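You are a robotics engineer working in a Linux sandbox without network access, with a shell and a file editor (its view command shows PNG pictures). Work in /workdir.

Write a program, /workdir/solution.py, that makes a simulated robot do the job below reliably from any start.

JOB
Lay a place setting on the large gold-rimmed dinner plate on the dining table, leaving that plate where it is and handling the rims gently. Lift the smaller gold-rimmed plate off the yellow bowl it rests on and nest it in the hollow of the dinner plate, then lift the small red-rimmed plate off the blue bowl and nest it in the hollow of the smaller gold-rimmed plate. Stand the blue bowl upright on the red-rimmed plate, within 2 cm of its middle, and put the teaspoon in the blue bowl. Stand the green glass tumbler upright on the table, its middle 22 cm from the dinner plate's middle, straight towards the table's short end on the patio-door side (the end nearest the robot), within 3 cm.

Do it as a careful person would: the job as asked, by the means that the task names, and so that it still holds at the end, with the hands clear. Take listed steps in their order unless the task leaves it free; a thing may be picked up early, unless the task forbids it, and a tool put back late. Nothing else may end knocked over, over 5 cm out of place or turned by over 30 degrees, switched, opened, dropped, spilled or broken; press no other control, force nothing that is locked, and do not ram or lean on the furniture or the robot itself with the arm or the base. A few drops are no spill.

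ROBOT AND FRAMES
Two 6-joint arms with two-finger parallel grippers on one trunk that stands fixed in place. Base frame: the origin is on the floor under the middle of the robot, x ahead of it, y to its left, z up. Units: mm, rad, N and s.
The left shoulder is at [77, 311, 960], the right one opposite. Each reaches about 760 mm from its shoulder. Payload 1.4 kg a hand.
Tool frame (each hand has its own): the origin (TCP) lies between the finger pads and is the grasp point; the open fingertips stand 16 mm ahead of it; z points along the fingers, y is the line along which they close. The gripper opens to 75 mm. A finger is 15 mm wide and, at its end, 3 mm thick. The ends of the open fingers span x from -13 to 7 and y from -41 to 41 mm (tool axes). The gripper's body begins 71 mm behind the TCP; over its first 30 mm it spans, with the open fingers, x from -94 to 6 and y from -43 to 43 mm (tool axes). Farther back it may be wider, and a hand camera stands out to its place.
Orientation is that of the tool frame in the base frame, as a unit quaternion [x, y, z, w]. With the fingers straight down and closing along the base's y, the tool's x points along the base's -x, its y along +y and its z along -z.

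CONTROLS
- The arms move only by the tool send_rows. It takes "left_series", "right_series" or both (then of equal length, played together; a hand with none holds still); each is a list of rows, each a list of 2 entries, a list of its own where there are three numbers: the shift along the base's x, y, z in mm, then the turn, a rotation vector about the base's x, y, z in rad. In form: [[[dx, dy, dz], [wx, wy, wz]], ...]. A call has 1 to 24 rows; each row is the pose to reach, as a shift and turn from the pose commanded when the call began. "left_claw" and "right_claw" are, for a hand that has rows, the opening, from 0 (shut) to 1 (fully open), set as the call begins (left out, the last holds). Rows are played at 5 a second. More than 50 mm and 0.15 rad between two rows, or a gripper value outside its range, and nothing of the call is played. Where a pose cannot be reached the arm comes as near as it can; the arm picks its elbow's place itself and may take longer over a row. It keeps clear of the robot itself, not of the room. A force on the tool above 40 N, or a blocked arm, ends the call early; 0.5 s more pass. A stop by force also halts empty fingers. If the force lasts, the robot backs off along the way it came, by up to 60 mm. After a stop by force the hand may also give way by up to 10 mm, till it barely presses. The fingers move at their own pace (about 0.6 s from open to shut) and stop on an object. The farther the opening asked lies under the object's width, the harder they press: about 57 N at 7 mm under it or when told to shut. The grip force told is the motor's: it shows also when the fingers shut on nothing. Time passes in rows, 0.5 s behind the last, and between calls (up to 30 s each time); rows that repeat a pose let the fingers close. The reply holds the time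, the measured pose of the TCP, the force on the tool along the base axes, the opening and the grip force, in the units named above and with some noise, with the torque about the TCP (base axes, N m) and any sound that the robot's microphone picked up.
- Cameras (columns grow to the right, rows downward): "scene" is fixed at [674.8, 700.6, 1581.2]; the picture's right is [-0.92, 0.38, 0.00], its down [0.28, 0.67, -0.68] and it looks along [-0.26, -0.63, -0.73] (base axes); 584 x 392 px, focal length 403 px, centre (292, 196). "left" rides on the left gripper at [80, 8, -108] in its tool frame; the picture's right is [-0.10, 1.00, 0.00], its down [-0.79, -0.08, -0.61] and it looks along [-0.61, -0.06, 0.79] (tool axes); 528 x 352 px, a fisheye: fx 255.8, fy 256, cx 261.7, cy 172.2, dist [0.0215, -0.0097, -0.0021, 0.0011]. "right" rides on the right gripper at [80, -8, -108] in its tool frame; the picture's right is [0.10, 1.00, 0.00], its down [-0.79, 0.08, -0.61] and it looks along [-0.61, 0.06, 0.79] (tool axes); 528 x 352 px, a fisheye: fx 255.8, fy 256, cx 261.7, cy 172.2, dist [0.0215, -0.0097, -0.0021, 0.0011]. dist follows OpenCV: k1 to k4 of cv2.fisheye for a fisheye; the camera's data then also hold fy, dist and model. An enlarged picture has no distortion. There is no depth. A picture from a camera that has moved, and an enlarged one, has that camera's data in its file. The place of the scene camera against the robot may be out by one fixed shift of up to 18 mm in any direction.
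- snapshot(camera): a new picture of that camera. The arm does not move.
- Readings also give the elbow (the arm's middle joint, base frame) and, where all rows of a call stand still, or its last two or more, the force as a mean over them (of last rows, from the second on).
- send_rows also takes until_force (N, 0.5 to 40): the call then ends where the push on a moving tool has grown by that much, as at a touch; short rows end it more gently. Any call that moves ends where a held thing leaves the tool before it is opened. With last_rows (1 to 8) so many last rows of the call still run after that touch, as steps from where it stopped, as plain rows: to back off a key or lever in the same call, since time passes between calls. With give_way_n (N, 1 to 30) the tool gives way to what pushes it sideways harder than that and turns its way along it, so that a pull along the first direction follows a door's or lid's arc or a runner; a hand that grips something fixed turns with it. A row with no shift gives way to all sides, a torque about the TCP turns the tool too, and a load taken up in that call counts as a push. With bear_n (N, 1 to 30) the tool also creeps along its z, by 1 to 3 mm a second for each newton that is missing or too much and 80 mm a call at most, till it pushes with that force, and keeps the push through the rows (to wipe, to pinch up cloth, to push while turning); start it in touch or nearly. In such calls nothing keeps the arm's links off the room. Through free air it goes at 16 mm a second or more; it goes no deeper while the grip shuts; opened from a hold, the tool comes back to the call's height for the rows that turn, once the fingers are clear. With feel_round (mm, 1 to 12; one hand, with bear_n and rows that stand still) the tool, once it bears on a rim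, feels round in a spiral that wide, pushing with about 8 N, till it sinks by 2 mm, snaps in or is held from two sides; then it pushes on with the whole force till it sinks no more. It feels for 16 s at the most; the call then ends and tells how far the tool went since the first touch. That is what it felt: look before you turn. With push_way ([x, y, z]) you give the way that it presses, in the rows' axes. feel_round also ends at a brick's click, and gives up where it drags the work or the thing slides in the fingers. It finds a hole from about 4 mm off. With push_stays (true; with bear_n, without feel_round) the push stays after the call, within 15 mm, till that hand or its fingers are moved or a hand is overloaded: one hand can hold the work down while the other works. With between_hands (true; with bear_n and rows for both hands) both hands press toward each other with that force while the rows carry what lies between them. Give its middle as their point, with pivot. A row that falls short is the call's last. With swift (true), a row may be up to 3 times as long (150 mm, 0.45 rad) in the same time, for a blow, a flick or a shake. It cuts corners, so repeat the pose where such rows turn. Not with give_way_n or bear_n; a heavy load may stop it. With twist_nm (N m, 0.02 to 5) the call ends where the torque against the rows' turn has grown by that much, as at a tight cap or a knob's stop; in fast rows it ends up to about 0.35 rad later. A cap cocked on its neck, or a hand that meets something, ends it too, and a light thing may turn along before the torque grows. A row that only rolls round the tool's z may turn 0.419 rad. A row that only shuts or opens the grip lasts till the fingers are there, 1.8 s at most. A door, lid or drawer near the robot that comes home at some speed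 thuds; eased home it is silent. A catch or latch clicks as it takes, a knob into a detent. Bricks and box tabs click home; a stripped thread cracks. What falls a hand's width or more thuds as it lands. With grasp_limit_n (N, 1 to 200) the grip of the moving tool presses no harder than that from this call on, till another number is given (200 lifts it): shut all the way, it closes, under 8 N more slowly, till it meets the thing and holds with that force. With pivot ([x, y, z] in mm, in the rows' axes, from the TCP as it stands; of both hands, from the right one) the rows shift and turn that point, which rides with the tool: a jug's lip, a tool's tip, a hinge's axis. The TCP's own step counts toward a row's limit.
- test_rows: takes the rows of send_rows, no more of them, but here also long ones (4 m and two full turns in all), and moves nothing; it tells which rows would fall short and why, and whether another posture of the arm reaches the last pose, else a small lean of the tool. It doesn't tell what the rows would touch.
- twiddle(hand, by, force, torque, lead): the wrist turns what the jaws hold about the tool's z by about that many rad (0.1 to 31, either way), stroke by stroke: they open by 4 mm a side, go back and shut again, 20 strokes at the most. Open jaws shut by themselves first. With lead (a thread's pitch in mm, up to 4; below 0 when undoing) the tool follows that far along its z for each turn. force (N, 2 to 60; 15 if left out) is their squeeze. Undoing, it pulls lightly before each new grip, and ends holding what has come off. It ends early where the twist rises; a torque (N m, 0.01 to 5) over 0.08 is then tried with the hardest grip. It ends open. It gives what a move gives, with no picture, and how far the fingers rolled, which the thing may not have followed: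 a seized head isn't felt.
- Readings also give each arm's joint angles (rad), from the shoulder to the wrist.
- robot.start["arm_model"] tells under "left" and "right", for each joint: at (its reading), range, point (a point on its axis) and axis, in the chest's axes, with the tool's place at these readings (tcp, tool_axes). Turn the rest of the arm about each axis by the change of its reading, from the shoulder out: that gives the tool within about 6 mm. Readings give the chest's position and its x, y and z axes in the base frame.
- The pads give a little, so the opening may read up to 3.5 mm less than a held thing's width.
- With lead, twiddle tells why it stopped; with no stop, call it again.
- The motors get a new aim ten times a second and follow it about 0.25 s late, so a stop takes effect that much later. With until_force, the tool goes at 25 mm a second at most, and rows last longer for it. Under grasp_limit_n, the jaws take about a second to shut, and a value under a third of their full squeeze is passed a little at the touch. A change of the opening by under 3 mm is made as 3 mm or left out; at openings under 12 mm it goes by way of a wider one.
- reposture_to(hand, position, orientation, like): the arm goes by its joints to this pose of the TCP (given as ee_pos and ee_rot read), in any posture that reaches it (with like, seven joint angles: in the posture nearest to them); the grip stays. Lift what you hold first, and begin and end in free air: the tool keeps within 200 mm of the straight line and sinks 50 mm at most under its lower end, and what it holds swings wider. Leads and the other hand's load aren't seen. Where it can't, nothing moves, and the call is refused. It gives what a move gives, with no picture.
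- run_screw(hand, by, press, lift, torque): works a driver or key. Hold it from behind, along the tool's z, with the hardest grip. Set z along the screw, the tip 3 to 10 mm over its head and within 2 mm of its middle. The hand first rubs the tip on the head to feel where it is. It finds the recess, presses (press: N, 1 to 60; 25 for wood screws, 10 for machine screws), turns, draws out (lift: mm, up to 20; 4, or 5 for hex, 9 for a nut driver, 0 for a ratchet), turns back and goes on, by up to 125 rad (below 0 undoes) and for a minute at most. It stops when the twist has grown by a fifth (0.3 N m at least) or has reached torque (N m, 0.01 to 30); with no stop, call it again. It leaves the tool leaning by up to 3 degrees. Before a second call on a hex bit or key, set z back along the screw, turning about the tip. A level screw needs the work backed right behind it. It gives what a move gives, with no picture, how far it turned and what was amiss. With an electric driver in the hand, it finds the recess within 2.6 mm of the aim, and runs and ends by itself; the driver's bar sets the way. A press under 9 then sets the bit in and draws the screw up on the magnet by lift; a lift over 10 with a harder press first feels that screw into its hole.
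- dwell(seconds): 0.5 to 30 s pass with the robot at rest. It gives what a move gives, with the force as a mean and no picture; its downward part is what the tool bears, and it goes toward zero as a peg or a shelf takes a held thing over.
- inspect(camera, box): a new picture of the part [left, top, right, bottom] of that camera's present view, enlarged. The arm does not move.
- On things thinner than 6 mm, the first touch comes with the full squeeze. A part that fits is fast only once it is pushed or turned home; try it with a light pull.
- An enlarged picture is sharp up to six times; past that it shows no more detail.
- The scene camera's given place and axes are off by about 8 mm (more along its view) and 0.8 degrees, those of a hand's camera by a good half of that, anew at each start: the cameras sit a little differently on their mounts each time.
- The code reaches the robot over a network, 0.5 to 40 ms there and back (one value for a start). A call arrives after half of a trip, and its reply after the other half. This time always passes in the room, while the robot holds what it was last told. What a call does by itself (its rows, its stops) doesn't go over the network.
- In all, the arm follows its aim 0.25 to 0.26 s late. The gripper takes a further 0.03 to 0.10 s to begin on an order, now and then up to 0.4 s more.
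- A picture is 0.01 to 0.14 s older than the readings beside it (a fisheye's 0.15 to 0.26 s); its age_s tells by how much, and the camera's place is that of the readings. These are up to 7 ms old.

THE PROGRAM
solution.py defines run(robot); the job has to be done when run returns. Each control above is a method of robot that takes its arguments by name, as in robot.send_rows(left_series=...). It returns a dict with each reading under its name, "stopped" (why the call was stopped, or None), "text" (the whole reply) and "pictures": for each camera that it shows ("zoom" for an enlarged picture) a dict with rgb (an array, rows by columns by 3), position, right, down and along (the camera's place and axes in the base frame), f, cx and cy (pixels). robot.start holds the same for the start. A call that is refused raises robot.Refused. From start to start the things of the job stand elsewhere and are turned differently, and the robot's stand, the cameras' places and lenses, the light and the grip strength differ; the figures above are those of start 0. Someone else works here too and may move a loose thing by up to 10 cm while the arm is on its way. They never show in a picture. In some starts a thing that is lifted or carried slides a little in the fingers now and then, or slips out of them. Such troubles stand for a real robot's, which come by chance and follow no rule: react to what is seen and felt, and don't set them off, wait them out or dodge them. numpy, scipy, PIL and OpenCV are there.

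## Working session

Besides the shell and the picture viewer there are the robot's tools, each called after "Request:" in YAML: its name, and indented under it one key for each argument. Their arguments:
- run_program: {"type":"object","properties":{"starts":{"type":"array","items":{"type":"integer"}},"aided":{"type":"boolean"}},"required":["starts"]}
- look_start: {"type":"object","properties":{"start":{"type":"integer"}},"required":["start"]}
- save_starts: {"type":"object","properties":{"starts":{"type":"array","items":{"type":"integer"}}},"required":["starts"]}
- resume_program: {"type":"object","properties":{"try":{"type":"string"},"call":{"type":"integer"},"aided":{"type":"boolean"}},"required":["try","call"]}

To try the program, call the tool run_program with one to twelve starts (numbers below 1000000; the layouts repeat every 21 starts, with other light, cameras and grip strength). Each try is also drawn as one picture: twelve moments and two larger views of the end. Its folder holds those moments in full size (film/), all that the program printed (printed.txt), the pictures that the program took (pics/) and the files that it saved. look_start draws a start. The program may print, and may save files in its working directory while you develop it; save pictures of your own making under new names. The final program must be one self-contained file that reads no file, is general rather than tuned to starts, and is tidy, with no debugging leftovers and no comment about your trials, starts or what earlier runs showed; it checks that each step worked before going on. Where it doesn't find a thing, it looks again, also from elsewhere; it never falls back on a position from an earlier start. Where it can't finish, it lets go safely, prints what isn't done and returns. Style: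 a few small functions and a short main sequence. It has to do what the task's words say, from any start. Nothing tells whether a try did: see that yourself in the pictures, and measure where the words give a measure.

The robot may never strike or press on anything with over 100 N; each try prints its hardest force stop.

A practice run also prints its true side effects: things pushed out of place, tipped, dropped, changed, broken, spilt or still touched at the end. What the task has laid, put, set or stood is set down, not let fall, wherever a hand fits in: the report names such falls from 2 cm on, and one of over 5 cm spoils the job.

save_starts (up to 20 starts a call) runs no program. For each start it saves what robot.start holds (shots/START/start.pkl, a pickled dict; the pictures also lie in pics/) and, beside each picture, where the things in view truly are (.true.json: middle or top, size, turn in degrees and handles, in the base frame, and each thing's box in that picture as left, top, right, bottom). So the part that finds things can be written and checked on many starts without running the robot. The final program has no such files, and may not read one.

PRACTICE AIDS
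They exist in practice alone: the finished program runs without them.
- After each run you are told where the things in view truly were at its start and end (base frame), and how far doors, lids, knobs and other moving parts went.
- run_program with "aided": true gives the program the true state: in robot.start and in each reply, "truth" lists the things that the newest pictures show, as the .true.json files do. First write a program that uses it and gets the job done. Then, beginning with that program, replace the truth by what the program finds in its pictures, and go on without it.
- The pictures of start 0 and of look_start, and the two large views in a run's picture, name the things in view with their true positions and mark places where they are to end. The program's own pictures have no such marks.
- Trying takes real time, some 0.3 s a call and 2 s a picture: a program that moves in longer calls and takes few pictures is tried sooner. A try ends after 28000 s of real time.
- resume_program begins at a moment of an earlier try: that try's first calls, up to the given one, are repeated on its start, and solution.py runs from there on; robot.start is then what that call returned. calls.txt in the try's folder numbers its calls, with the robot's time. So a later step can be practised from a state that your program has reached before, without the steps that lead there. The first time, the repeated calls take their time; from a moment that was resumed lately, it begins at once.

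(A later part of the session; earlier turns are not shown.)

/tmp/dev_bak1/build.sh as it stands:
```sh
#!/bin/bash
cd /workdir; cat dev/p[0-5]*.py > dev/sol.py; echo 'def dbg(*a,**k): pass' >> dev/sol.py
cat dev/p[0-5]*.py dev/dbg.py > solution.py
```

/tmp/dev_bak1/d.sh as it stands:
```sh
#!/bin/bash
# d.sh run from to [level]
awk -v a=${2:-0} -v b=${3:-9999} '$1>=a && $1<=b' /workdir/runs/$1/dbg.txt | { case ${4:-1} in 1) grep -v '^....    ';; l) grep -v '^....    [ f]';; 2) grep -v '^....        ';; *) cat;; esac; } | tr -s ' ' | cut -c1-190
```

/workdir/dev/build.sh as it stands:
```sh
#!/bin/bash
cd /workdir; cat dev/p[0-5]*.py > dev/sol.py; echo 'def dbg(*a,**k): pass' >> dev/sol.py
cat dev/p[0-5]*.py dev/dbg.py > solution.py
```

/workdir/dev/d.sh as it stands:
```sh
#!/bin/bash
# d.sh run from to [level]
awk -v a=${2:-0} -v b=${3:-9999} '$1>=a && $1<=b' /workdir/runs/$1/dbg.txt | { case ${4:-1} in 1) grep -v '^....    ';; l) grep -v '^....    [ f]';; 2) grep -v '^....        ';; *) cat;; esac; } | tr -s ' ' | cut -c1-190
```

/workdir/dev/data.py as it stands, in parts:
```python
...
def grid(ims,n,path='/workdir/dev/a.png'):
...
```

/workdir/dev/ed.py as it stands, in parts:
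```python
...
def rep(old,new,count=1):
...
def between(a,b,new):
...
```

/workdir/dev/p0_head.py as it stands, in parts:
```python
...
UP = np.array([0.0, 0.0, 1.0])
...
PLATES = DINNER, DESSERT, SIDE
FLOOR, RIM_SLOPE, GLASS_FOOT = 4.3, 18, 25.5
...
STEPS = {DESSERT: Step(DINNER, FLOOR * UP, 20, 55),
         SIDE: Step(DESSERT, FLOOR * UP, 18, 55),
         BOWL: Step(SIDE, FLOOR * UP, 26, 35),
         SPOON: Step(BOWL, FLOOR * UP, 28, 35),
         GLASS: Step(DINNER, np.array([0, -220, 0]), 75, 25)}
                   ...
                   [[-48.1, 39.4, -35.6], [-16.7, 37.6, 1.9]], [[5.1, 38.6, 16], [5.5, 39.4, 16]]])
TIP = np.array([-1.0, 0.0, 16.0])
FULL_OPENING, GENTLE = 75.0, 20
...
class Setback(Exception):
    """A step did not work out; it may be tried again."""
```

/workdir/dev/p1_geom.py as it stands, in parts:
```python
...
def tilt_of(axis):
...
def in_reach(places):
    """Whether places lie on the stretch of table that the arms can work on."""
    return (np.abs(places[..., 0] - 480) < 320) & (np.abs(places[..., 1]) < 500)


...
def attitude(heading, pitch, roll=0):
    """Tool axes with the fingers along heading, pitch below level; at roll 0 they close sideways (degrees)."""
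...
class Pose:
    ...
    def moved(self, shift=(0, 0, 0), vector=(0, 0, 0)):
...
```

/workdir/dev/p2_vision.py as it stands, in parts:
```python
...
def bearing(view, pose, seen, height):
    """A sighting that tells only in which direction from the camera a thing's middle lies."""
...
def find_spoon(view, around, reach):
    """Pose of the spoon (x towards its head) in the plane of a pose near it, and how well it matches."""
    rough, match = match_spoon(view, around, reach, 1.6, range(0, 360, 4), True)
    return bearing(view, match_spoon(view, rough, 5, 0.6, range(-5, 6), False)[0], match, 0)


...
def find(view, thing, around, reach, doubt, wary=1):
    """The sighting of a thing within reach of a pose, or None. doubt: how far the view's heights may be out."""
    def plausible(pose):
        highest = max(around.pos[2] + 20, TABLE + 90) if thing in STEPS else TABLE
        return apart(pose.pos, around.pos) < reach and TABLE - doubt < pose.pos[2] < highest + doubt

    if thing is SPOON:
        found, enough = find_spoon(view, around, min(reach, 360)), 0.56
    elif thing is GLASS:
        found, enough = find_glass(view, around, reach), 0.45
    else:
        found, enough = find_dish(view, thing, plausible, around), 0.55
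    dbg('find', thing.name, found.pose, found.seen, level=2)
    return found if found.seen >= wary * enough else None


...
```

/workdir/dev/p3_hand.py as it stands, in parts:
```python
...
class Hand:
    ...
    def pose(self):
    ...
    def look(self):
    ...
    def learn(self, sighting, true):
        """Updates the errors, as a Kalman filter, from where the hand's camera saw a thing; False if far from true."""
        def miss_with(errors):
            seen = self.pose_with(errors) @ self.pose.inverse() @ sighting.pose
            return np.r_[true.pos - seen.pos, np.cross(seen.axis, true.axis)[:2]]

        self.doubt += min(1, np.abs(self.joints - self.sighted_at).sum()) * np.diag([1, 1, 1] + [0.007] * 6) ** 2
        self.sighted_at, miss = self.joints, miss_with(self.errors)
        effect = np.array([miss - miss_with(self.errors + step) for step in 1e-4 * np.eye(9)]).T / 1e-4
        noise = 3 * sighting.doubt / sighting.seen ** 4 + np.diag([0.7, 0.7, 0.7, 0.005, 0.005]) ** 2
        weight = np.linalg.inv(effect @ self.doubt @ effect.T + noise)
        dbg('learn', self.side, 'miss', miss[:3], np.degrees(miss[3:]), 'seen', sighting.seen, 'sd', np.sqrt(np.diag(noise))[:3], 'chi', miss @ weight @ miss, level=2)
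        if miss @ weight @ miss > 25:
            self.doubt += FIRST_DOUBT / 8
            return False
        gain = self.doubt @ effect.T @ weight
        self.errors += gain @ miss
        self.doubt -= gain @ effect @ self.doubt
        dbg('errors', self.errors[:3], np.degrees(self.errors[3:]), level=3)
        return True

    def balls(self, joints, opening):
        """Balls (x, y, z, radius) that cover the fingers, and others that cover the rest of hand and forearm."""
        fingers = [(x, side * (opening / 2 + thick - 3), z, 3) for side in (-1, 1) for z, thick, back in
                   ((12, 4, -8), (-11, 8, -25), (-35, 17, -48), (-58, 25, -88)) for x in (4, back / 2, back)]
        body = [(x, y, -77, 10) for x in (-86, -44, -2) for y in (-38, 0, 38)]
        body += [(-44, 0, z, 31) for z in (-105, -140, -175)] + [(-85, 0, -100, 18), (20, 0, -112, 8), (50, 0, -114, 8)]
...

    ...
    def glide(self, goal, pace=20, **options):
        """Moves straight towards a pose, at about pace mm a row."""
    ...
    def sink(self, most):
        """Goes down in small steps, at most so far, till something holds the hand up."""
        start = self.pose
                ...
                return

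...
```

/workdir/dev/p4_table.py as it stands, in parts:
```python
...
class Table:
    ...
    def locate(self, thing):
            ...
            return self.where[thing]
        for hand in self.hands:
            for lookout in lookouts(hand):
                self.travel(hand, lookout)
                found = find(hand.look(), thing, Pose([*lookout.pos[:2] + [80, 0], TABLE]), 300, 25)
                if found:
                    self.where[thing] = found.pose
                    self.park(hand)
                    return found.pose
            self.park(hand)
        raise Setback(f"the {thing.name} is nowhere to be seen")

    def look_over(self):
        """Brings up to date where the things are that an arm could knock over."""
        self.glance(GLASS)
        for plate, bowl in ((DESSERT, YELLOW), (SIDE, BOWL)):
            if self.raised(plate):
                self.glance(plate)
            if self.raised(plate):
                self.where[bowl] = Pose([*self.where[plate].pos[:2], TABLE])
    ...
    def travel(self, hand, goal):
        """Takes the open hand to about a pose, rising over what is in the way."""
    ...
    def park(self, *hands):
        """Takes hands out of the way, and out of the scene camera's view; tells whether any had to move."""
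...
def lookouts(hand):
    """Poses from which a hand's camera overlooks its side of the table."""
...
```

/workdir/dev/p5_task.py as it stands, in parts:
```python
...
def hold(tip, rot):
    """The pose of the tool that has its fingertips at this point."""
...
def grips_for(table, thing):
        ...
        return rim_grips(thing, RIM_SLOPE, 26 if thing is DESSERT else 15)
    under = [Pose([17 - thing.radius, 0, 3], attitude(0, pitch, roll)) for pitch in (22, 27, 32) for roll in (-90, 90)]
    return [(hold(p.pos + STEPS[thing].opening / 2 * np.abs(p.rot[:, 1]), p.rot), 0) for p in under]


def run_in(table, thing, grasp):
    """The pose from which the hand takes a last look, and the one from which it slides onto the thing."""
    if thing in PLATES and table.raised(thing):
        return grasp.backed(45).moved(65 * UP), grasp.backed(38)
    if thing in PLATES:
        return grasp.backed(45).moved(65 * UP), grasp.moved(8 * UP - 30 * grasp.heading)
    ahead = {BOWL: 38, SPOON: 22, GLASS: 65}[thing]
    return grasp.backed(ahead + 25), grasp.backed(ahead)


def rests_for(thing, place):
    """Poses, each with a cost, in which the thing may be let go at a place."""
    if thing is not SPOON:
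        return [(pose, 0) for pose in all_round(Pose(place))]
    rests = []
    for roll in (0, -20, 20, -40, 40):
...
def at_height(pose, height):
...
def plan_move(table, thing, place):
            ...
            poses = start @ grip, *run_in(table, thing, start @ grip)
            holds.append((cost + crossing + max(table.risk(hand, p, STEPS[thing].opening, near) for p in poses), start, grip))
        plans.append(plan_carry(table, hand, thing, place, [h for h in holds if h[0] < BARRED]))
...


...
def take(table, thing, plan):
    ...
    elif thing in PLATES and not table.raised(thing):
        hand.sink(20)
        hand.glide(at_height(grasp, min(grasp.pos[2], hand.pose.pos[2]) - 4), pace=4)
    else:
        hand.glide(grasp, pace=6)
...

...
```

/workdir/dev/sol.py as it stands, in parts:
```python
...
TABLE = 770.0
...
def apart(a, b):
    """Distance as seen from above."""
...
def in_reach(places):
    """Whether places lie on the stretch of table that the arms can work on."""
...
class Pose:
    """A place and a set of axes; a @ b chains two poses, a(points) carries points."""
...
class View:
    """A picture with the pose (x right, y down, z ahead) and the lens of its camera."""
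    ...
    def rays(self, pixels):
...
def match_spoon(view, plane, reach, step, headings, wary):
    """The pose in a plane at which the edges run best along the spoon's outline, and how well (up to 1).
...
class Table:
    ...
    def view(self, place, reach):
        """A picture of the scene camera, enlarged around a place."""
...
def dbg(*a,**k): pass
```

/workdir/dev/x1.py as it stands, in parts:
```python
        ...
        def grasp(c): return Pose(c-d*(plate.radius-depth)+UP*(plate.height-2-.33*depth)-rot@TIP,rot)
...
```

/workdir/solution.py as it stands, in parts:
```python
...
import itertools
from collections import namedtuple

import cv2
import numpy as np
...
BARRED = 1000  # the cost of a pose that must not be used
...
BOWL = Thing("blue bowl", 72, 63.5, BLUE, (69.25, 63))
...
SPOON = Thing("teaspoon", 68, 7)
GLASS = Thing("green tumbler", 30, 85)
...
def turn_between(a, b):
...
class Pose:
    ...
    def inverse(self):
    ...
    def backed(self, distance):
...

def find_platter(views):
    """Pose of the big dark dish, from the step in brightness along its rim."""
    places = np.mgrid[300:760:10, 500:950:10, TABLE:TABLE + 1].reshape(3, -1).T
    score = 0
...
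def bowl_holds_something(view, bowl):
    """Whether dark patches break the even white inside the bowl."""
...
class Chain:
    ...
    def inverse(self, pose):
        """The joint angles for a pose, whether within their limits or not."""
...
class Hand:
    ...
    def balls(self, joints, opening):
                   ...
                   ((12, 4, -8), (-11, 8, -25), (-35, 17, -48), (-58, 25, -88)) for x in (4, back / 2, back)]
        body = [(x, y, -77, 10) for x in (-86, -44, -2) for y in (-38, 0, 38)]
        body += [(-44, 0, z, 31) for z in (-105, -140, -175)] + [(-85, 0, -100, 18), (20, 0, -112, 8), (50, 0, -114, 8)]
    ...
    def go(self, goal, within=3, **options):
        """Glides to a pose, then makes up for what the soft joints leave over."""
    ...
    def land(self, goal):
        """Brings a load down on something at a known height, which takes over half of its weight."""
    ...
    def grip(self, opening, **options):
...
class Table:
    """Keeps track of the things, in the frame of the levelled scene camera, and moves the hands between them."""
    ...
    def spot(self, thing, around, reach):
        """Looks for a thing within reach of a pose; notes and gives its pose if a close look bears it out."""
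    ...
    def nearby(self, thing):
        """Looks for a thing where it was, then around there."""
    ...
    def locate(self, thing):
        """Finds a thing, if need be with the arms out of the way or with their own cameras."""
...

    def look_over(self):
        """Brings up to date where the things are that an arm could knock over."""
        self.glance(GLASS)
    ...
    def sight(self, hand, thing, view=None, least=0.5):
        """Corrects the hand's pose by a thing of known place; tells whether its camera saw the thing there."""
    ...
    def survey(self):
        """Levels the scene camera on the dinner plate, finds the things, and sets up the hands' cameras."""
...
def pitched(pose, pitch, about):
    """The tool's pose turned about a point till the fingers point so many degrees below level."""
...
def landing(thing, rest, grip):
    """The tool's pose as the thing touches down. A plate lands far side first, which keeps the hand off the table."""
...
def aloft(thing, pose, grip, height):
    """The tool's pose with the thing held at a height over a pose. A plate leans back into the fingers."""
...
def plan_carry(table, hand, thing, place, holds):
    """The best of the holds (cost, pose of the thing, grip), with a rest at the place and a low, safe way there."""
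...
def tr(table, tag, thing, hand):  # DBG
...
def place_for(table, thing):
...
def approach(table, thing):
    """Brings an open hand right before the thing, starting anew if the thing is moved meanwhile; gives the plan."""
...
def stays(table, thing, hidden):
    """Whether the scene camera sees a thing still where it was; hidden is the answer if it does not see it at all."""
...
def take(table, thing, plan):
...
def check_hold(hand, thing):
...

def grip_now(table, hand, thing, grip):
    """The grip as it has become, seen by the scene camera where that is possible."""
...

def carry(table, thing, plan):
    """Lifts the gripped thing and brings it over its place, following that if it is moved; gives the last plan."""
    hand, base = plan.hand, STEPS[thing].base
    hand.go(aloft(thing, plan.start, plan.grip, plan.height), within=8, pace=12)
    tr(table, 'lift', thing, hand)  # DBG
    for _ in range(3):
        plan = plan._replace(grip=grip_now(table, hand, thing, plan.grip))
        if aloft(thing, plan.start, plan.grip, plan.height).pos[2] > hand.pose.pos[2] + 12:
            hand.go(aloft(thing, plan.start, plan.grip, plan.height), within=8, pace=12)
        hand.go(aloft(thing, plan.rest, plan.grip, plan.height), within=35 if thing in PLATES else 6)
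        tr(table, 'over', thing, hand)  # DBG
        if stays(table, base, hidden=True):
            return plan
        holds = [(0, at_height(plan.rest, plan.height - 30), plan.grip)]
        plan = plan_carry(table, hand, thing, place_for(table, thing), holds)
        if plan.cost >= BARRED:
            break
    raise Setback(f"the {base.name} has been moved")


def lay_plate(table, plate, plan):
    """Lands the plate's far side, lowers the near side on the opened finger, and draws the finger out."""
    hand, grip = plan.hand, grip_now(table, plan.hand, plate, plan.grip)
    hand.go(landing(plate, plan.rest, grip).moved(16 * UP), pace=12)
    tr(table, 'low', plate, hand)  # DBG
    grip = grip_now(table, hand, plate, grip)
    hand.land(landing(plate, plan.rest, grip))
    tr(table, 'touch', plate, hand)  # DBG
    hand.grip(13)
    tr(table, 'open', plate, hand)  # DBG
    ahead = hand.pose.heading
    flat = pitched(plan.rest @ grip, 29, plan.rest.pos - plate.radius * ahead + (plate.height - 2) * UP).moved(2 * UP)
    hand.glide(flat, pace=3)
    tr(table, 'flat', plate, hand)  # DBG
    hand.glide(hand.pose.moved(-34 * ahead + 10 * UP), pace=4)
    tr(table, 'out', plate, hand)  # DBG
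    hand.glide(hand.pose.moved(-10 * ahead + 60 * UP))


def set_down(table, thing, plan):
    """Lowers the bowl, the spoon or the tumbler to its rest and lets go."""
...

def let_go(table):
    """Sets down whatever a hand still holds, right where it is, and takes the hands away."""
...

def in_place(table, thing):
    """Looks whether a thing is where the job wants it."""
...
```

```bash
cd /workdir && cat > dev/s1.py <<'E'
from data import *
D=[]
for run in sorted(glob.glob('/workdir/runs/01[46]*')):
    log=pickle.load(open(run+'/log.pkl','rb')); rec=pickle.load(open(run+'/finds.pkl','rb'))
    for r in rec:
        if r['thing']!='teaspoon': continue
        T={}
        for n,k,x in log[:r['i']+1]: T.update({t['name']:t for t in x.get('truth') or [] if 'centre' in t})
        name,pic=list(log[r['i']][2]['pictures'].items())[0]
        off=r['where']['dinner plate'][0][:2]-T['gold rimmed dinner plate']['centre'][:2]
        D.append(dict(r,run=run[-11:],pic=pic,camera=name,true=np.array(T['teaspoon']['centre'][:2])+off,yaw=T['teaspoon']['yaw']))
pickle.dump(D,open('/workdir/dev/spoon.pkl','wb')); print(len(D))
E
cd dev && python3 s1.py && cat > s2.py <<'E'
from data import *
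D=pickle.load(open('spoon.pkl','rb'))
ims=[];last=None
for d in D:
    if d['camera']=='zoom' and d['reach']<50 and apart(d['around'][0],d['true'])<30 and d['run']!=last:
        last=d['run']; v=d['pic']['rgb']; k=220/max(v.shape); v=cv2.resize(v,None,fx=k,fy=k,interpolation=cv2.INTER_AREA); im=np.zeros((170,220,3),np.uint8); im[:v.shape[0],:v.shape[1]]=v[:170]; ims.append(im)
grid(ims,6)
E
python3 s2.py
```

```text
152
```

View /workdir/dev/a.png

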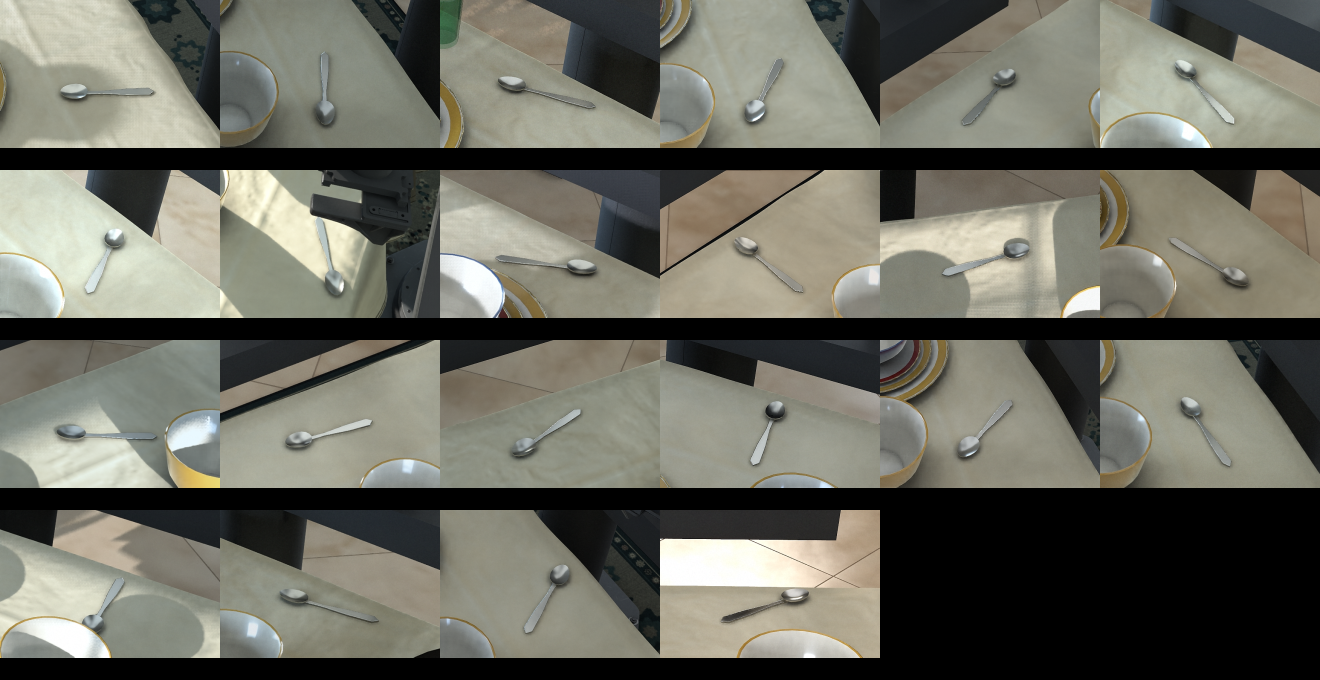

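```bash
cd /workdir/dev && cat > s3.py <<'E'
from data import *
from multiprocessing import Pool
D=pickle.load(open('spoon.pkl','rb'))
def one(k):
    d=D[k]; view=View(d['pic'],Pose(*d['cam'])); rng=np.random.default_rng(k); out=[]
    tasks=[(Pose(*d['around']),min(d['reach'],360))]
    for _ in range(3):
        px=rng.uniform(.15,.85,2)*view.rgb.shape[1::-1]; r=view.rays(px)
        if r[2]>-.3: continue
        p=view.camera.pos+r*(TABLE-view.camera.pos[2])/r[2]
        if apart(p,d['true'])>100 and in_reach(p): tasks.append((Pose(p),60))
    for j,(a,reach) in enumerate(tasks):
        rough,m=match_spoon(view,a,reach,1.6,range(0,360,4),True)
        fine,f=match_spoon(view,rough,5,.6,range(-5,6),False)
        yaw=np.degrees(np.arctan2(fine.rot[1,0],fine.rot[0,0]))
        out.append(dict(k=k,j=j,pose=(fine.pos,fine.rot),m=m,f=f,off=apart(fine.pos,d['true']),dyaw=(yaw-d['yaw']+180)%360-180))
    return out
if __name__=='__main__':
    with Pool(2) as p: R=sum(p.map(one,range(len(D)),4),[])
    pickle.dump(R,open('spoon_c.pkl','wb'))
    for cam in ('zoom','left'):
      for close in (1,0):
        S=[r for r in R if (D[r['k']]['camera']=='zoom')==(cam=='zoom') and (D[r['k']]['reach']<100)==close]
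        P=[r for r in S if r['off']<25 and abs(r['dyaw'])<15]; N=[r for r in S if not(r['off']<25 and abs(r['dyaw'])<15)]
        for key in 'mf': print(cam,close,key,len(P),len(N),'pos',np.sort([100*r[key] for r in P])[:8].astype(int),'neg',np.sort([100*r[key] for r in N])[::-1][:8].astype(int))
E
time OMP_NUM_THREADS=1 python3 s3.py
```

```text
zoom 1 m 86 70 pos [32 34 35 35 36 37 38 39] neg [50 49 48 47 46 46 45 45]
zoom 1 f 86 70 pos [41 49 50 55 55 57 61 62] neg [61 61 60 60 58 57 56 55]
zoom 0 m 45 99 pos [36 36 37 39 40 41 46 47] neg [52 50 48 48 47 46 46 46]
zoom 0 f 45 99 pos [44 54 54 55 56 56 56 58] neg [62 61 61 61 60 60 59 59]
left 1 m 38 20 pos [40 46 47 52 54 55 55 56] neg [52 48 48 47 44 43 41 41]
left 1 f 38 20 pos [49 58 58 59 66 67 67 68] neg [65 60 60 58 57 56 55 55]
left 0 m 3 9 pos [44 49 56] neg [50 46 45 41 40 39 39 37]
left 0 f 3 9 pos [58 67 67] neg [63 57 54 54 51 48 47 46]
real	7m40.279s
user	12m23.919s
sys	0m0.905s
```

```bash
cd /workdir/dev && cat > s4.py <<'E'
from data import *
D=pickle.load(open('spoon.pkl','rb')); R=pickle.load(open('spoon_c.pkl','rb'))
last=None
for r in R:
    d=D[r['k']]
    if r['j']==0 and r['off']<25:
        if d['run']!=last: print('\n',d['run'][-7:],end=' '); last=d['run']
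        print('%s%s %d/%d%s'%(d['camera'][0],'c' if d['reach']<100 else 'w',100*r['m'],100*r['f'],'!' if abs(r['dyaw'])>15 else ''),end='  ')
E
python3 s4.py
```

```text
 _start0 zw 68/77  zc 80/87  lc 79/81  zc 51/76  zw 50/70  zc 51/76  zc 78/87  lc 75/81  zc 60/81  
 start20 zw 66/72  zc 75/84  lc 72/78  zc 38/50  
 _start4 zw 56/54  zc 77/81  rc 71/76  zc 57/67  
 start43 zw 74/74  zc 75/81  lc 64/74  zc 51/74  zw 51/76  zc 52/74  
 start45 zw 67/69  zc 70/81  lc 81/79  zc 42/52!  zw 44/54!  zc 43/51!  
 start48 zw 53/56  zc 71/77  lc 72/76  zc 44/51!  zw 44/49!  zc 43/50!  
 start49 zw 73/78  zc 74/86  lc 70/68  zc 34/55  
 start51 zw 52/84  zc 56/91  lc 52/58  lc 40/49  zw 69/82  zc 77/87  zc 79/90  lc 68/71  
 start52 zw 58/63  zc 74/87  rc 66/69  zc 55/75  zw 60/79  zc 58/81  
 start54 zw 58/70  zc 68/82  lc 73/78  zc 50/52!  zw 48/55!  zc 49/55!  
 start65 zw 59/78  zc 68/93  lc 65/82  zc 49/71  zw 50/72  zc 48/73  
 start68 zw 59/60  zc 65/82  lc 73/76  zc 60/79  
 start71 zw 57/73  zc 62/91  lc 73/86  zc 54/90  zw 53/87  zc 56/91  
 start74 zw 51/55  zc 77/85  lc 77/82  zc 67/81  
 start76 zw 64/65  zc 75/86  lc 78/84  zc 55/73  zw 55/68  zc 54/73  
 start77 zw 57/69  zc 82/92  lc 77/80  
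 start78 zw 71/74  zc 76/85  lc 64/69  zc 43/67  zw 41/61  zc 42/57  
 start79 zw 70/77  zc 78/87  lc 83/86  zc 39/68  zw 37/56  zc 42/66  
 start80 zw 55/67  zc 50/65  zw 51/67  zc 48/64  zw 51/67  zc 48/64  lw 49/58  lw 56/67  lc 69/81  
 start81 zw 52/44  zc 75/83  lc 76/77  zc 67/82  
 start82 zw 68/75  zc 89/90  lc 78/82  
 _start9 zw 50/59  zc 63/87  lc 56/66  zc 58/78  
```

```bash
cd /workdir && bash dev/d.sh 014_start52 125 190 1 | head -40; cat dev/trace.py | head -30; for r in runs/01[0-6]_*; do grep -H "!!" $r/dbg.txt 2>/dev/null | grep -v "015_" | cut -c1-220; done
```

```text
126 shut blue [ 529 -310 802 1 -180] tip [ 456.2 -309.4 812.7] pitch 71.90 w 6.80 F [ 0.3 -0.6 1.6]
128 !! stopped in row 3 (right hand): the held thing left the tool; the commanded pose is now the measured one ['stopped in row 3 (right hand): the held thing left the tool; the commanded po
128 SETBACK stopped in row 3 (right hand): the held thing left the tool; the commanded pose is now the measured one
136 RESULT blue bowl [ -33.6 -321. -12.8] 0.39
141 PLAN blue bowl right 6.20 [(39, 72), (40, 72)] 832.54
147 at blue [ 488 -329 802 0 179] tip [ 424.4 -349. 813. ] pitch 71.68 w 27.00 F [-0.4 -0.7 2.4]
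149 shut blue [ 489 -332 803 3 176] tip [ 424.1 -348.6 812.6] pitch 71.47 w 8.60 F [ 0.4 -0.5 1.2]
152 lift blue [ 487 -334 860 2 175] tip [ 422.4 -348.9 872.5] pitch 72.50 w 7.90 F [-1.2 0.9 -5.3]
153 held [ 472.4 -312.4 828.5]/[0.4 0.3] [ 472.5 -315.2 828.3]/[ 1. -2.2] tip [ 12.4 8. -19. ]
156 over blue [523 -11 862 2 175] tip [457.4 -24.1 877.6] pitch 73.28 w 7.90 F [ 0.8 1.2 -2.5]
158 held [508.1 7.8 832.8]/[0.2 0.3] [511.9 5.9 830.2]/[0. 1.7] tip [ 10. 10.9 -17.1]
160 held [508.2 8.3 806. ]/[0.1 0.2] [506.8 8.2 805.6]/[0.3 0.4] tip [ 11. 10.1 -16.9]
161 low blue [517 -10 836 1 175] tip [453.8 -22.8 852.7] pitch 72.56 w 7.90 F [6. 3. 0.2]
164 touch blue [518 -10 814 1 176] tip [452.8 -23.4 828.7] pitch 72.73 w 7.90 F [-3.2 -1.4 0.1]
166 open blue [517 -10 813 0 176] tip [452.8 -24.2 828.3] pitch 72.79 w 25.90 F [-1.2 0.4 0.9]
168 out blue [517 -10 813 0 176] tip [434.7 -38.4 896.5] pitch 72.99 w 25.90 F [-0.3 0.1 -2.8]
172 RESULT blue bowl [-2.5 -1.4 -0.4] 0.14
178 PLAN teaspoon right 25.84 [(118, 80), (70, 61)] 893.89
190 at spoon [322 2 773 0 119] tip [301.2 31. 775.4] pitch 80.14 w 28.10 F [ 1.4 -1.2 5.7]
import sys,pickle,numpy as np
log=pickle.load(open(f'runs/{sys.argv[1]}/log.pkl','rb')); last={}
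a,b=(int(sys.argv[2]),int(sys.argv[3])) if len(sys.argv)>3 else (1,9999)
for i,(n,k,r) in enumerate(log):
    o=[]
    for t in r.get('truth') or []:
        if 'centre' not in t: continue
        v=[int(x) for x in (*t['centre'],t.get('tilt',0),t['yaw'])]; nm=t['name'].split()[-2][:6] if ' ' in t['name'] else 'spoon'
        if nm in last and max(abs(x-y) for x,y in zip(v[:4],last[nm][:4]))>1: o.append(f'{nm} {v}'); last[nm]=v
        last.setdefault(nm,v)
    if o and a<=i<=b: print(i,'; '.join(o))
runs/013_start52/dbg.txt:176 !! stopped in row 11 (right hand): the held thing left the tool; the commanded pose is now the measured one ['stopped in row 11 (right hand): the held thing left the tool; the commanded pose 
runs/014_start52/dbg.txt:128 !! stopped in row 3 (right hand): the held thing left the tool; the commanded pose is now the measured one ['stopped in row 3 (right hand): the held thing left the tool; the commanded pose is
```

```bash
cd /workdir && bash dev/d.sh 013_start52 165 186 1 | head -20; python3 - <<'E'
import pickle,numpy as np
np.set_printoptions(precision=1,suppress=True,linewidth=200)
for run,rng in (('013_start52',range(168,178)),('014_start52',range(123,130))):
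    log=pickle.load(open(f'runs/{run}/log.pkl','rb'))
    for i in rng:
        n,k,r=log[i]; print(i,n,r.get('clock'),r.get('right_ee_pos'),r.get('right_gripper_width'),r.get('right_grip_force'),len(k.get('right_series',[])))
print(log[128][2]['text'][:300]); print([l for l in log[128][2]['text'].split('\n') if 'sound' in l or 'thud' in l])
E
grep -n "side effects\|slip\|fall" runs/013_start52/printed.txt runs/014_start52/printed.txt; cat runs/014_start52/calls.txt | sed -n 125,130p | cut -c1-200
```

```text
169 at blue [ 530 -310 802 0 180] tip [ 461.4 -309.3 807. ] pitch 68.71 w 26.30 F [-4.5 -0.1 1.5]
171 shut blue [ 531 -311 808 6 178] tip [ 462. -309.4 806.6] pitch 68.80 w 6.80 F [-1.1 -0.2 1. ]
174 lift blue [ 528 -311 864 4 178] tip [ 457.7 -311. 865.8] pitch 69.65 w 2.50 F [-1.7 1.3 -5.7]
175 held [ 513.6 -295.4 828.8]/[0.4 0.7] [ 515.9 -293.9 832.3]/[-3.6 -1.3] tip [ 13.8 3.7 -26.1]
176 !! stopped in row 11 (right hand): the held thing left the tool; the commanded pose is now the measured one ['stopped in row 11 (right hand): the held thing left the tool; the commanded 
176 SETBACK stopped in row 11 (right hand): the held thing left the tool; the commanded pose is now the measured one
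168 snapshot None None None None 0
169 send_rows 203.3 [473.0, -326.0, 816.0] 6.8 0.6 4
170 snapshot None None None None 0
171 send_rows 205.3 [461.6, -325.7, 866.7] 2.5 60.0 7
172 send_rows 206.4 [469.2, -327.6, 875.5] 2.5 60.0 3
173 snapshot None None None None 0
174 inspect None None None None 0
175 send_rows 209.8 [469.3, -125.3, 889.1] 0.0 15.8 17
176 send_rows 211.2 [468.5, -125.1, 888.6] 20.2 0.0 4
177 send_rows 212.9 [455.6, -130.5, 923.9] 20.2 0.2 6
123 snapshot None None None None 0
124 send_rows 162.3 [466.6, -325.6, 822.2] 6.8 0.9 4
125 snapshot None None None None 0
126 send_rows 164.3 [457.2, -326.7, 873.8] 2.5 36.1 7
127 send_rows 166.0 [475.0, -326.7, 893.1] 0.0 0.1 3
128 send_rows 167.3 [476.5, -327.1, 894.8] 20.2 0.1 4
129 send_rows 169.2 [463.2, -331.3, 930.4] 20.2 0.0 7
clock: 167.3
left_ee_pos: [259.0, 332.8, 999.4]
left_ee_rot: [-0.179, 0.98, 0.013, 0.09]
left_wrist_force: [0.7, -0.2, 0.2]
left_mean force: [0.38, -0.13, -0.03]
left_wrist_torque: [0.01, -0.03, 0.02]
left_gripper_width: 74.5
left_grip_force: 0.0
left_joint angles: [-0.18, -0.267, 0.0, 1.963, 1.265,
[]
125 162.3 s snapshot
126 164.3 s send_rows
127 166.0 s send_rows
128 167.3 s send_rows
129 169.2 s send_rows
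130 170.8 s send_rows
```

```bash
cd /workdir/dev && cat ed.py && python3 - <<'E'
from ed import *
rep('p2_vision.py','''    rough, match = match_spoon(view, around, reach, 1.6, range(0, 360, 4), True)
    return bearing(view, match_spoon(view, rough, 5, 0.6, range(-5, 6), False)[0], match, 0)
''','''    rough, rough_match = match_spoon(view, around, reach, 1.6, range(0, 360, 4), True)
    fine, fine_match = match_spoon(view, rough, 5, 0.6, range(-5, 6), False)
    return bearing(view, fine, (rough_match + fine_match) / 2, 0)
''')
rep('p2_vision.py','min(reach, 360)), 0.56','min(reach, 360)), 0.6')
rep('p4_table.py','''        for hand in self.hands:
            for lookout in lookouts(hand):
                self.travel(hand, lookout)
                found = find(hand.look(), thing, Pose([*lookout.pos[:2] + [80, 0], TABLE]), 300, 25)
                if found:
                    self.where[thing] = found.pose
                    self.park(hand)
                    return found.pose
            self.park(hand)
        raise Setback(f"the {thing.name} is nowhere to be seen")
''','''        for hand in self.hands:
            found = any(self.search(hand, thing, lookout) for lookout in lookouts(hand))
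            self.park(hand)
            if found:
                return self.where[thing]
        raise Setback(f"the {thing.name} is nowhere to be seen")

    def search(self, hand, thing, lookout):
        """Looks for a thing with a hand's camera; notes and gives its pose if a close look bears it out."""
        self.travel(hand, lookout)
        found = find(hand.look(), thing, Pose([*lookout.pos[:2] + [80, 0], TABLE]), 300, 25, 0.75)
        if found and in_reach(found.pose.pos):
            self.travel(hand, Pose(found.pose.pos + [-thing.radius / 2, 0, 130 + thing.height], attitude(0, 88)))
            found = find(hand.look(), thing, found.pose, 45, 25)
            if found:
                self.where[thing] = found.pose
                return found.pose
''')
rep('p1_geom.py','(np.abs(places[..., 0] - 480) < 320)','(np.abs(places[..., 0] - 440) < 280)')

rep('p3_hand.py','''        """Goes down in small steps, at most so far, till something holds the hand up."""''','''        """Goes down in small steps, at most so far; tells whether something holds the hand up."""''')
rep('p3_hand.py','''> 4.5:
                return
''','''> 4.5:
                return True
        return False
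''')
rep('p5_task.py','''for pitch in (22, 27, 32) for roll in (-90, 90)]
    return [(hold(p.pos + STEPS[thing].opening / 2 * np.abs(p.rot[:, 1]), p.rot), 0) for p in under]
''','''for pitch in (22, 27, 32) for roll in (-90, 90)]
    return [(hold(p.pos + STEPS[thing].opening / 2 * np.abs(p.rot[:, 1]), p.rot), tilt_of(p.axis) - 112) for p in under]


def headroom(table, plate, tool):
    """How far the fingers, opened for a plate, stay above the table and the larger plates."""
    points = tool([(x, side * (STEPS[plate].opening / 2 + thick), z) for side in (-1, 1)
                   for z, thick, back in FINGER_CUTS for x in (4, back)])
    ground = np.full(len(points), TABLE)
    for larger in PLATES[:PLATES.index(plate)]:
        out = np.linalg.norm((points - table.where[larger].pos)[:, :2], axis=1) / larger.radius
        ground = np.maximum(ground, table.where[larger].pos[2] + np.interp(out, [0.6, 1, 1.3], [FLOOR, larger.height, -FLOOR]))
    return np.min(points[:, 2] - ground)


def skimming(table, plate, tool, gap=0.5):
    """The tool's pose, raised if need be to leave a gap under the fingers."""
    return tool.moved(max(0, gap - headroom(table, plate, tool)) * UP)
''')
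rep('p5_task.py','''grasp.moved(8 * UP - 30 * grasp.heading)''','''skimming(table, thing, grasp.moved(-28 * grasp.heading), 10)''')
rep('p5_task.py','''            holds.append((cost + crossing + max(''','''            cost += 8 * max(0, -headroom(table, thing, poses[0])) if thing in PLATES else 0
            holds.append((cost + crossing + max(''')
rep('p5_task.py','''        hand.sink(20)
        hand.glide(at_height(grasp, min(grasp.pos[2], hand.pose.pos[2]) - 4), pace=4)
''','''        if hand.sink(24):
            dbg('touched', headroom(table, thing, hand.pose), 'grasp', headroom(table, thing, grasp))
            hand.errors[2] -= headroom(table, thing, hand.pose)
        hand.glide(skimming(table, thing, grasp.moved(-24 * grasp.heading)), pace=4)
        hand.glide(skimming(table, thing, grasp), pace=4)
''')
rep('p3_hand.py','''        fingers = [(x, side * (opening / 2 + thick - 3), z, 3) for side in (-1, 1) for z, thick, back in
                   ((12, 4, -8), (-11, 8, -25), (-35, 17, -48), (-58, 25, -88)) for x in (4, back / 2, back)]
''','''        fingers = [(x, side * (opening / 2 + thick - 3), z, 3) for side in (-1, 1)
                   for z, thick, back in FINGER_CUTS for x in (4, back / 2, back)]
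''')
rep('p0_head.py','''TIP = np''','''FINGER_CUTS = (14, 3.5, -8), (-11, 8, -25), (-35, 17, -48), (-58, 25, -88)  # z, thickness, least x
TIP = np''')
E
grep -n "def between" -A8 ed.py
```

```text
import glob
def rep(old,new,count=1):
    hits=[f for f in sorted(glob.glob('/workdir/dev/p[0-5]*.py')) if old in open(f).read()]
    assert len(hits)==1,(hits,old)
    s=open(hits[0]).read(); assert count==0 or s.count(old)==count,(s.count(old),old)
    open(hits[0],'w').write(s.replace(old,new))
def between(a,b,new):
    hits=[f for f in sorted(glob.glob('/workdir/dev/p[0-5]*.py')) if a in open(f).read()]
    assert len(hits)==1,(hits,a)
    s=open(hits[0]).read(); assert s.count(a)==1,a
    i=s.index(a); j=s.index(b,i+1) if b else len(s)
    open(hits[0],'w').write(s[:i]+new+s[j:])
7:def between(a,b,new):
8-    hits=[f for f in sorted(glob.glob('/workdir/dev/p[0-5]*.py')) if a in open(f).read()]
9-    assert len(hits)==1,(hits,a)
10-    s=open(hits[0]).read(); assert s.count(a)==1,a
11-    i=s.index(a); j=s.index(b,i+1) if b else len(s)
12-    open(hits[0],'w').write(s[:i]+new+s[j:])Traceback (most recent call last):
  File "<stdin>", line 2, in <module>
  File "/workdir/dev/ed.py", line 4, in rep
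    assert len(hits)==1,(hits,old)
           ^^^^^^^^^^^^
AssertionError: ([], 'p2_vision.py')
```

```bash
cd /workdir/dev && python3 - <<'E'
from ed import *
between('    rough, match = match_spoon(','\n\ndef find_platter','''    rough, rough_match = match_spoon(view, around, reach, 1.6, range(0, 360, 4), True)
    fine, fine_match = match_spoon(view, rough, 5, 0.6, range(-5, 6), False)
    return bearing(view, fine, (rough_match + fine_match) / 2, 0)
''')
rep('min(reach, 360)), 0.56','min(reach, 360)), 0.6')
between('''        for hand in self.hands:
            for lookout in''','\n    def look_over','''        for hand in self.hands:
            found = any(self.search(hand, thing, lookout) for lookout in lookouts(hand))
            self.park(hand)
            if found:
                return self.where[thing]
        raise Setback(f"the {thing.name} is nowhere to be seen")

    def search(self, hand, thing, lookout):
        """Looks for a thing with a hand's camera; notes and gives its pose if a close look bears it out."""
        self.travel(hand, lookout)
        found = find(hand.look(), thing, Pose([*lookout.pos[:2] + [80, 0], TABLE]), 300, 25, 0.75)
        if found and in_reach(found.pose.pos):
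            self.travel(hand, Pose(found.pose.pos + [-thing.radius / 2, 0, 130 + thing.height], attitude(0, 88)))
            found = find(hand.look(), thing, found.pose, 45, 25)
            if found:
                self.where[thing] = found.pose
                return found.pose
''')
rep('(np.abs(places[..., 0] - 480) < 320)','(np.abs(places[..., 0] - 440) < 280)')
rep('at most so far, till something holds','at most so far; tells whether something holds')
rep('''> 4.5:
                return
''','''> 4.5:
                return True
        return False
''')
rep('''p.rot), 0) for p in under]
''','''p.rot), tilt_of(p.axis) - 112) for p in under]


def headroom(table, plate, tool):
    """How far the fingers, opened for a plate, stay above the table and the larger plates."""
    points = tool([(x, side * (STEPS[plate].opening / 2 + thick), z) for side in (-1, 1)
                   for z, thick, back in FINGER_CUTS for x in (4, back)])
    ground = np.full(len(points), TABLE)
    for larger in PLATES[:PLATES.index(plate)]:
        out = np.linalg.norm((points - table.where[larger].pos)[:, :2], axis=1) / larger.radius
        ground = np.maximum(ground, table.where[larger].pos[2] + np.interp(out, [0.6, 1, 1.3], [FLOOR, larger.height, -FLOOR]))
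    return np.min(points[:, 2] - ground)


def skimming(table, plate, tool, gap=0.5):
    """The tool's pose, raised if need be to leave a gap under the fingers."""
    return tool.moved(max(0, gap - headroom(table, plate, tool)) * UP)
''')
rep('''grasp.moved(8 * UP - 30 * grasp.heading)''','''skimming(table, thing, grasp.moved(-28 * grasp.heading), 10)''')
rep('''            holds.append((cost + crossing + max(''','''            cost += 8 * max(0, -headroom(table, thing, poses[0])) if thing in PLATES else 0
            holds.append((cost + crossing + max(''')
between('        hand.sink(20)\n','    else:','''        if hand.sink(24):
            dbg('touched', headroom(table, thing, hand.pose), 'grasp', headroom(table, thing, grasp))
            hand.errors[2] -= headroom(table, thing, hand.pose)
        hand.glide(skimming(table, thing, grasp.moved(-24 * grasp.heading)), pace=4)
        hand.glide(skimming(table, thing, grasp), pace=4)
''')
between('        fingers = [(x, side * (opening / 2 + thick - 3)','        body = [','''        fingers = [(x, side * (opening / 2 + thick - 3), z, 3) for side in (-1, 1)
                   for z, thick, back in FINGER_CUTS for x in (4, back / 2, back)]
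''')
rep('''TIP = np''','''FINGER_CUTS = (13, 3.5, -8), (-11, 8, -25), (-35, 17, -48), (-58, 25, -88)  # z, thickness, least x
TIP = np''')
between('def carry(table','def let_go','''def carry(table, thing, plan):
    """Lifts the gripped thing and brings it over its place, following that if it is moved; gives the last plan."""
    hand, base = plan.hand, STEPS[thing].base
    hand.go(aloft(thing, plan.start, plan.grip, plan.height), within=8, pace=12)
    tr(table, 'lift', thing, hand)  # DBG
    for _ in range(3):
        plan = as_held(table, thing, plan)
        if aloft(thing, plan.start, plan.grip, plan.height).pos[2] > hand.pose.pos[2] + 12:
            hand.go(aloft(thing, plan.start, plan.grip, plan.height), within=8, pace=12)
        hand.go(aloft(thing, plan.rest, plan.grip, plan.height), within=35 if thing in PLATES else 6)
        tr(table, 'over', thing, hand)  # DBG
        if stays(table, base, hidden=True):
            return plan
        holds = [(0, at_height(plan.rest, plan.height - 30), plan.grip)]
        plan = plan_carry(table, hand, thing, place_for(table, thing), holds)
        if plan.cost >= BARRED:
            break
    raise Setback(f"the {base.name} has been moved")


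def lower(table, thing, plan):
    """Brings the thing down till it hovers just over its rest; gives the plan as it then stands."""
    plan = as_held(table, thing, plan)
    if thing is SPOON:
        table.sight(plan.hand, BOWL)
    plan.hand.go(landing(thing, plan.rest, plan.grip).moved((16 if thing in PLATES else 24) * UP), pace=12)
    tr(table, 'low', thing, plan.hand)  # DBG
    return as_held(table, thing, plan)


def lay_plate(table, plate, plan):
    """Lands the plate's far side, lowers the near side on the opened finger, and draws the finger out."""
    hand = plan.hand
    hand.land(landing(plate, plan.rest, plan.grip))
    tr(table, 'touch', plate, hand)  # DBG
    hand.grip(13)
    ahead = hand.pose.heading
    flat = pitched(plan.rest @ plan.grip, 29, plan.rest.pos - plate.radius * ahead + (plate.height - 2) * UP)
    hand.glide(flat.moved(2 * UP), pace=3)
    tr(table, 'flat', plate, hand)  # DBG
    hand.glide(hand.pose.moved(-34 * ahead + 10 * UP), pace=4)
    tr(table, 'out', plate, hand)  # DBG
    hand.glide(hand.pose.moved(-10 * ahead + 60 * UP))


def set_down(table, thing, plan):
    """Lowers the bowl, the spoon or the tumbler onto its rest and lets go."""
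    hand = plan.hand
    if thing is BOWL:
        hand.land(plan.rest @ plan.grip)
    else:
        hand.sink(24 if thing is SPOON else 48)
    tr(table, 'touch', thing, hand)  # DBG
    hand.grip(STEPS[thing].opening)
    hand.glide(hand.pose.moved(75 * UP) if thing is SPOON else hand.pose.backed(75), pace=8)
    tr(table, 'out', thing, hand)  # DBG


''')
between('def grip_now','def carry(table','''def as_held(table, thing, plan):
    """The plan with the grip as it has become, seen by the scene camera where that is possible."""
    check_hold(plan.hand, thing)
    expected = plan.hand.pose @ plan.grip.inverse()
    seen = thing.ring and table.spot(thing, expected, 45)
    if not seen:
        return plan
    seen = Pose(seen.pos, turn_between(expected.axis, seen.axis) @ expected.rot)
    dbg('held', expected, seen, 'tip', seen.inverse()(plan.hand.pose(TIP)) + [thing.radius, 0, -thing.height])
    return plan._replace(grip=seen.inverse() @ plan.hand.pose)


''')
between('def in_place','','''def in_place(table, thing, within=18):
    """Looks whether a thing is where the job wants it."""
    if thing is SPOON:
        bowl = table.locate(BOWL)
        return bowl_holds_something(table.view(bowl.pos, 100), bowl)
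    pose = table.locate(thing)
    table.nearby(STEPS[thing].base)
    place = place_for(table, thing)
    dbg('RESULT', thing.name, pose.pos - place, tilt_of(pose.axis))
    return apart(pose.pos, place) < within and abs(pose.pos[2] - place[2]) < 8 and tilt_of(pose.axis) < 4


def put_in_place(table, thing):
    """Moves a thing to its place; if it falls on the way or ends up askew, it is taken again."""
    for within in (16, 18, 20, 24, 28):
        carried = False
        try:
            plan = approach(table, thing)
            take(table, thing, plan)
            carried = True
            plan = lower(table, thing, carry(table, thing, plan))
            carried = False
            (lay_plate if thing in PLATES else set_down)(table, thing, plan)
            table.where[thing] = plan.rest if thing is not SPOON else table.where[thing]
            table.park(plan.hand)
        except Setback as setback:
            print(f"Setback with the {thing.name}: {setback}")
            dbg('SETBACK', setback)
            let_go(table)
        if (thing is SPOON or not carried) and in_place(table, thing, within):
            return
    raise Setback(f"the {thing.name} would not go to its place")


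def run(robot):
    table, to_do = Table(robot), list(STEPS)
    try:
        table.survey()
        for _ in range(2):
            while to_do:
                put_in_place(table, to_do[0])
                to_do.pop(0)
            to_do = [thing for thing in (BOWL, SPOON, GLASS) if not in_place(table, thing)]
    except (Setback, robot.Refused) as setback:
        print(f"Giving up: {setback}.")
        with suppress(Setback, robot.Refused):
            let_go(table)
    print(f"Not in place: {', '.join(thing.name for thing in to_do)}." if to_do else "The place is laid.")
''')
rep('from collections import namedtuple\n','from collections import namedtuple\nfrom contextlib import suppress\n')
E
bash build.sh; cd ..; python3 -m pyflakes solution.py 2>/dev/null; bash dev/d.sh 015_start51 0 400 2 | grep -n "smaller\|DROP\|SETB" | sed -n 12,40p | cut -c1-150
```

```text
47: 66 find smaller gold-rimmed plate [539.2 322.2 899.3]/[-6.1 -5.7] 0.96
49: 66 DROP smaller gold-rimmed plate 0.69
50: 70 SETBACK test drop
51: 79 find smaller gold-rimmed plate None 0
52: 80 find smaller gold-rimmed plate [536. 206.2 934.2]/[-0.2 1.2] 0.67
53: 81 find smaller gold-rimmed plate [526.4 219. 949.5]/[-0. -0.2] 0.64
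55: 82 RESULT smaller gold-rimmed plate [-83.4 153.2 172.7] 0.20
57: 84 find smaller gold-rimmed plate [535.9 206.2 934.1]/[-0.3 1.1] 0.64
60: 87 find smaller gold-rimmed plate [535.9 206.1 934. ]/[-0.3 1.1] 0.64
61: 87 PLAN smaller gold-rimmed plate left 4.03 [(30, 18), (30, 18)] 964.00
62: 92 find smaller gold-rimmed plate [535.9 206.1 934. ]/[-0.3 1.1] 0.00
63: 94 find smaller gold-rimmed plate [467.8 179. 947.4]/[24.2 16.9] 0.06
64: 96 find smaller gold-rimmed plate [535.9 206.1 934. ]/[-0.3 1.1] 0.00
65: 97 find smaller gold-rimmed plate [536. 206.1 933.9]/[-0.3 1.1] 0.63
66: 99 find smaller gold-rimmed plate [536. 206. 933.9]/[-0.2 1.1] 0.64
69:104 SETBACK the smaller gold-rimmed plate is not in the fingers
70:110 find smaller gold-rimmed plate [536.1 206. 933.8]/[-0.2 1.1] 0.64
72:111 RESULT smaller gold-rimmed plate [-68.5 132.9 148.5] 1.13
74:113 find smaller gold-rimmed plate [535.9 206.2 934. ]/[-0.3 1.1] 0.64
79:118 find smaller gold-rimmed plate [536. 206.1 933.9]/[-0.2 1.1] 0.64
80:118 PLAN smaller gold-rimmed plate left 4.02 [(30, 18), (30, 18)] 963.95
81:123 find smaller gold-rimmed plate [536. 206.1 933.9]/[-0.2 1.1] 0.00
82:125 find smaller gold-rimmed plate [483.5 171.7 950.7]/[15.2 20.1] 0.05
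83:127 find smaller gold-rimmed plate [536. 206.1 933.9]/[-0.2 1.1] 0.00
84:128 find smaller gold-rimmed plate [535.9 206.1 934. ]/[-0.3 1.1] 0.64
85:130 find smaller gold-rimmed plate [536.1 205.9 933.8]/[-0.2 1.1] 0.64
88:135 SETBACK the smaller gold-rimmed plate is not in the fingers
89:141 find smaller gold-rimmed plate [535.9 206.2 934. ]/[-0.3 1.1] 0.64
93:144 RESULT smaller gold-rimmed plate [-68.6 133.1 148.7] 1.11
```

```bash
cd /workdir/dev && python3 - <<'E'
from ed import *
rep('''        if (thing is SPOON or not carried) and in_place''','''        if carried:
            del table.where[thing]
        if (thing is SPOON or not carried) and in_place''')
E
bash build.sh; cd ..; cat dev/drop.py >> solution.py; echo "
DROP = {DESSERT:(0.6,0.98), SIDE:(0.4,0.98)}" >> solution.py; python3 -c "import solution"; tail -3 solution.py
```

```text
Hand.go = _go2

DROP = {DESSERT:(0.6,0.98), SIDE:(0.4,0.98)}
```

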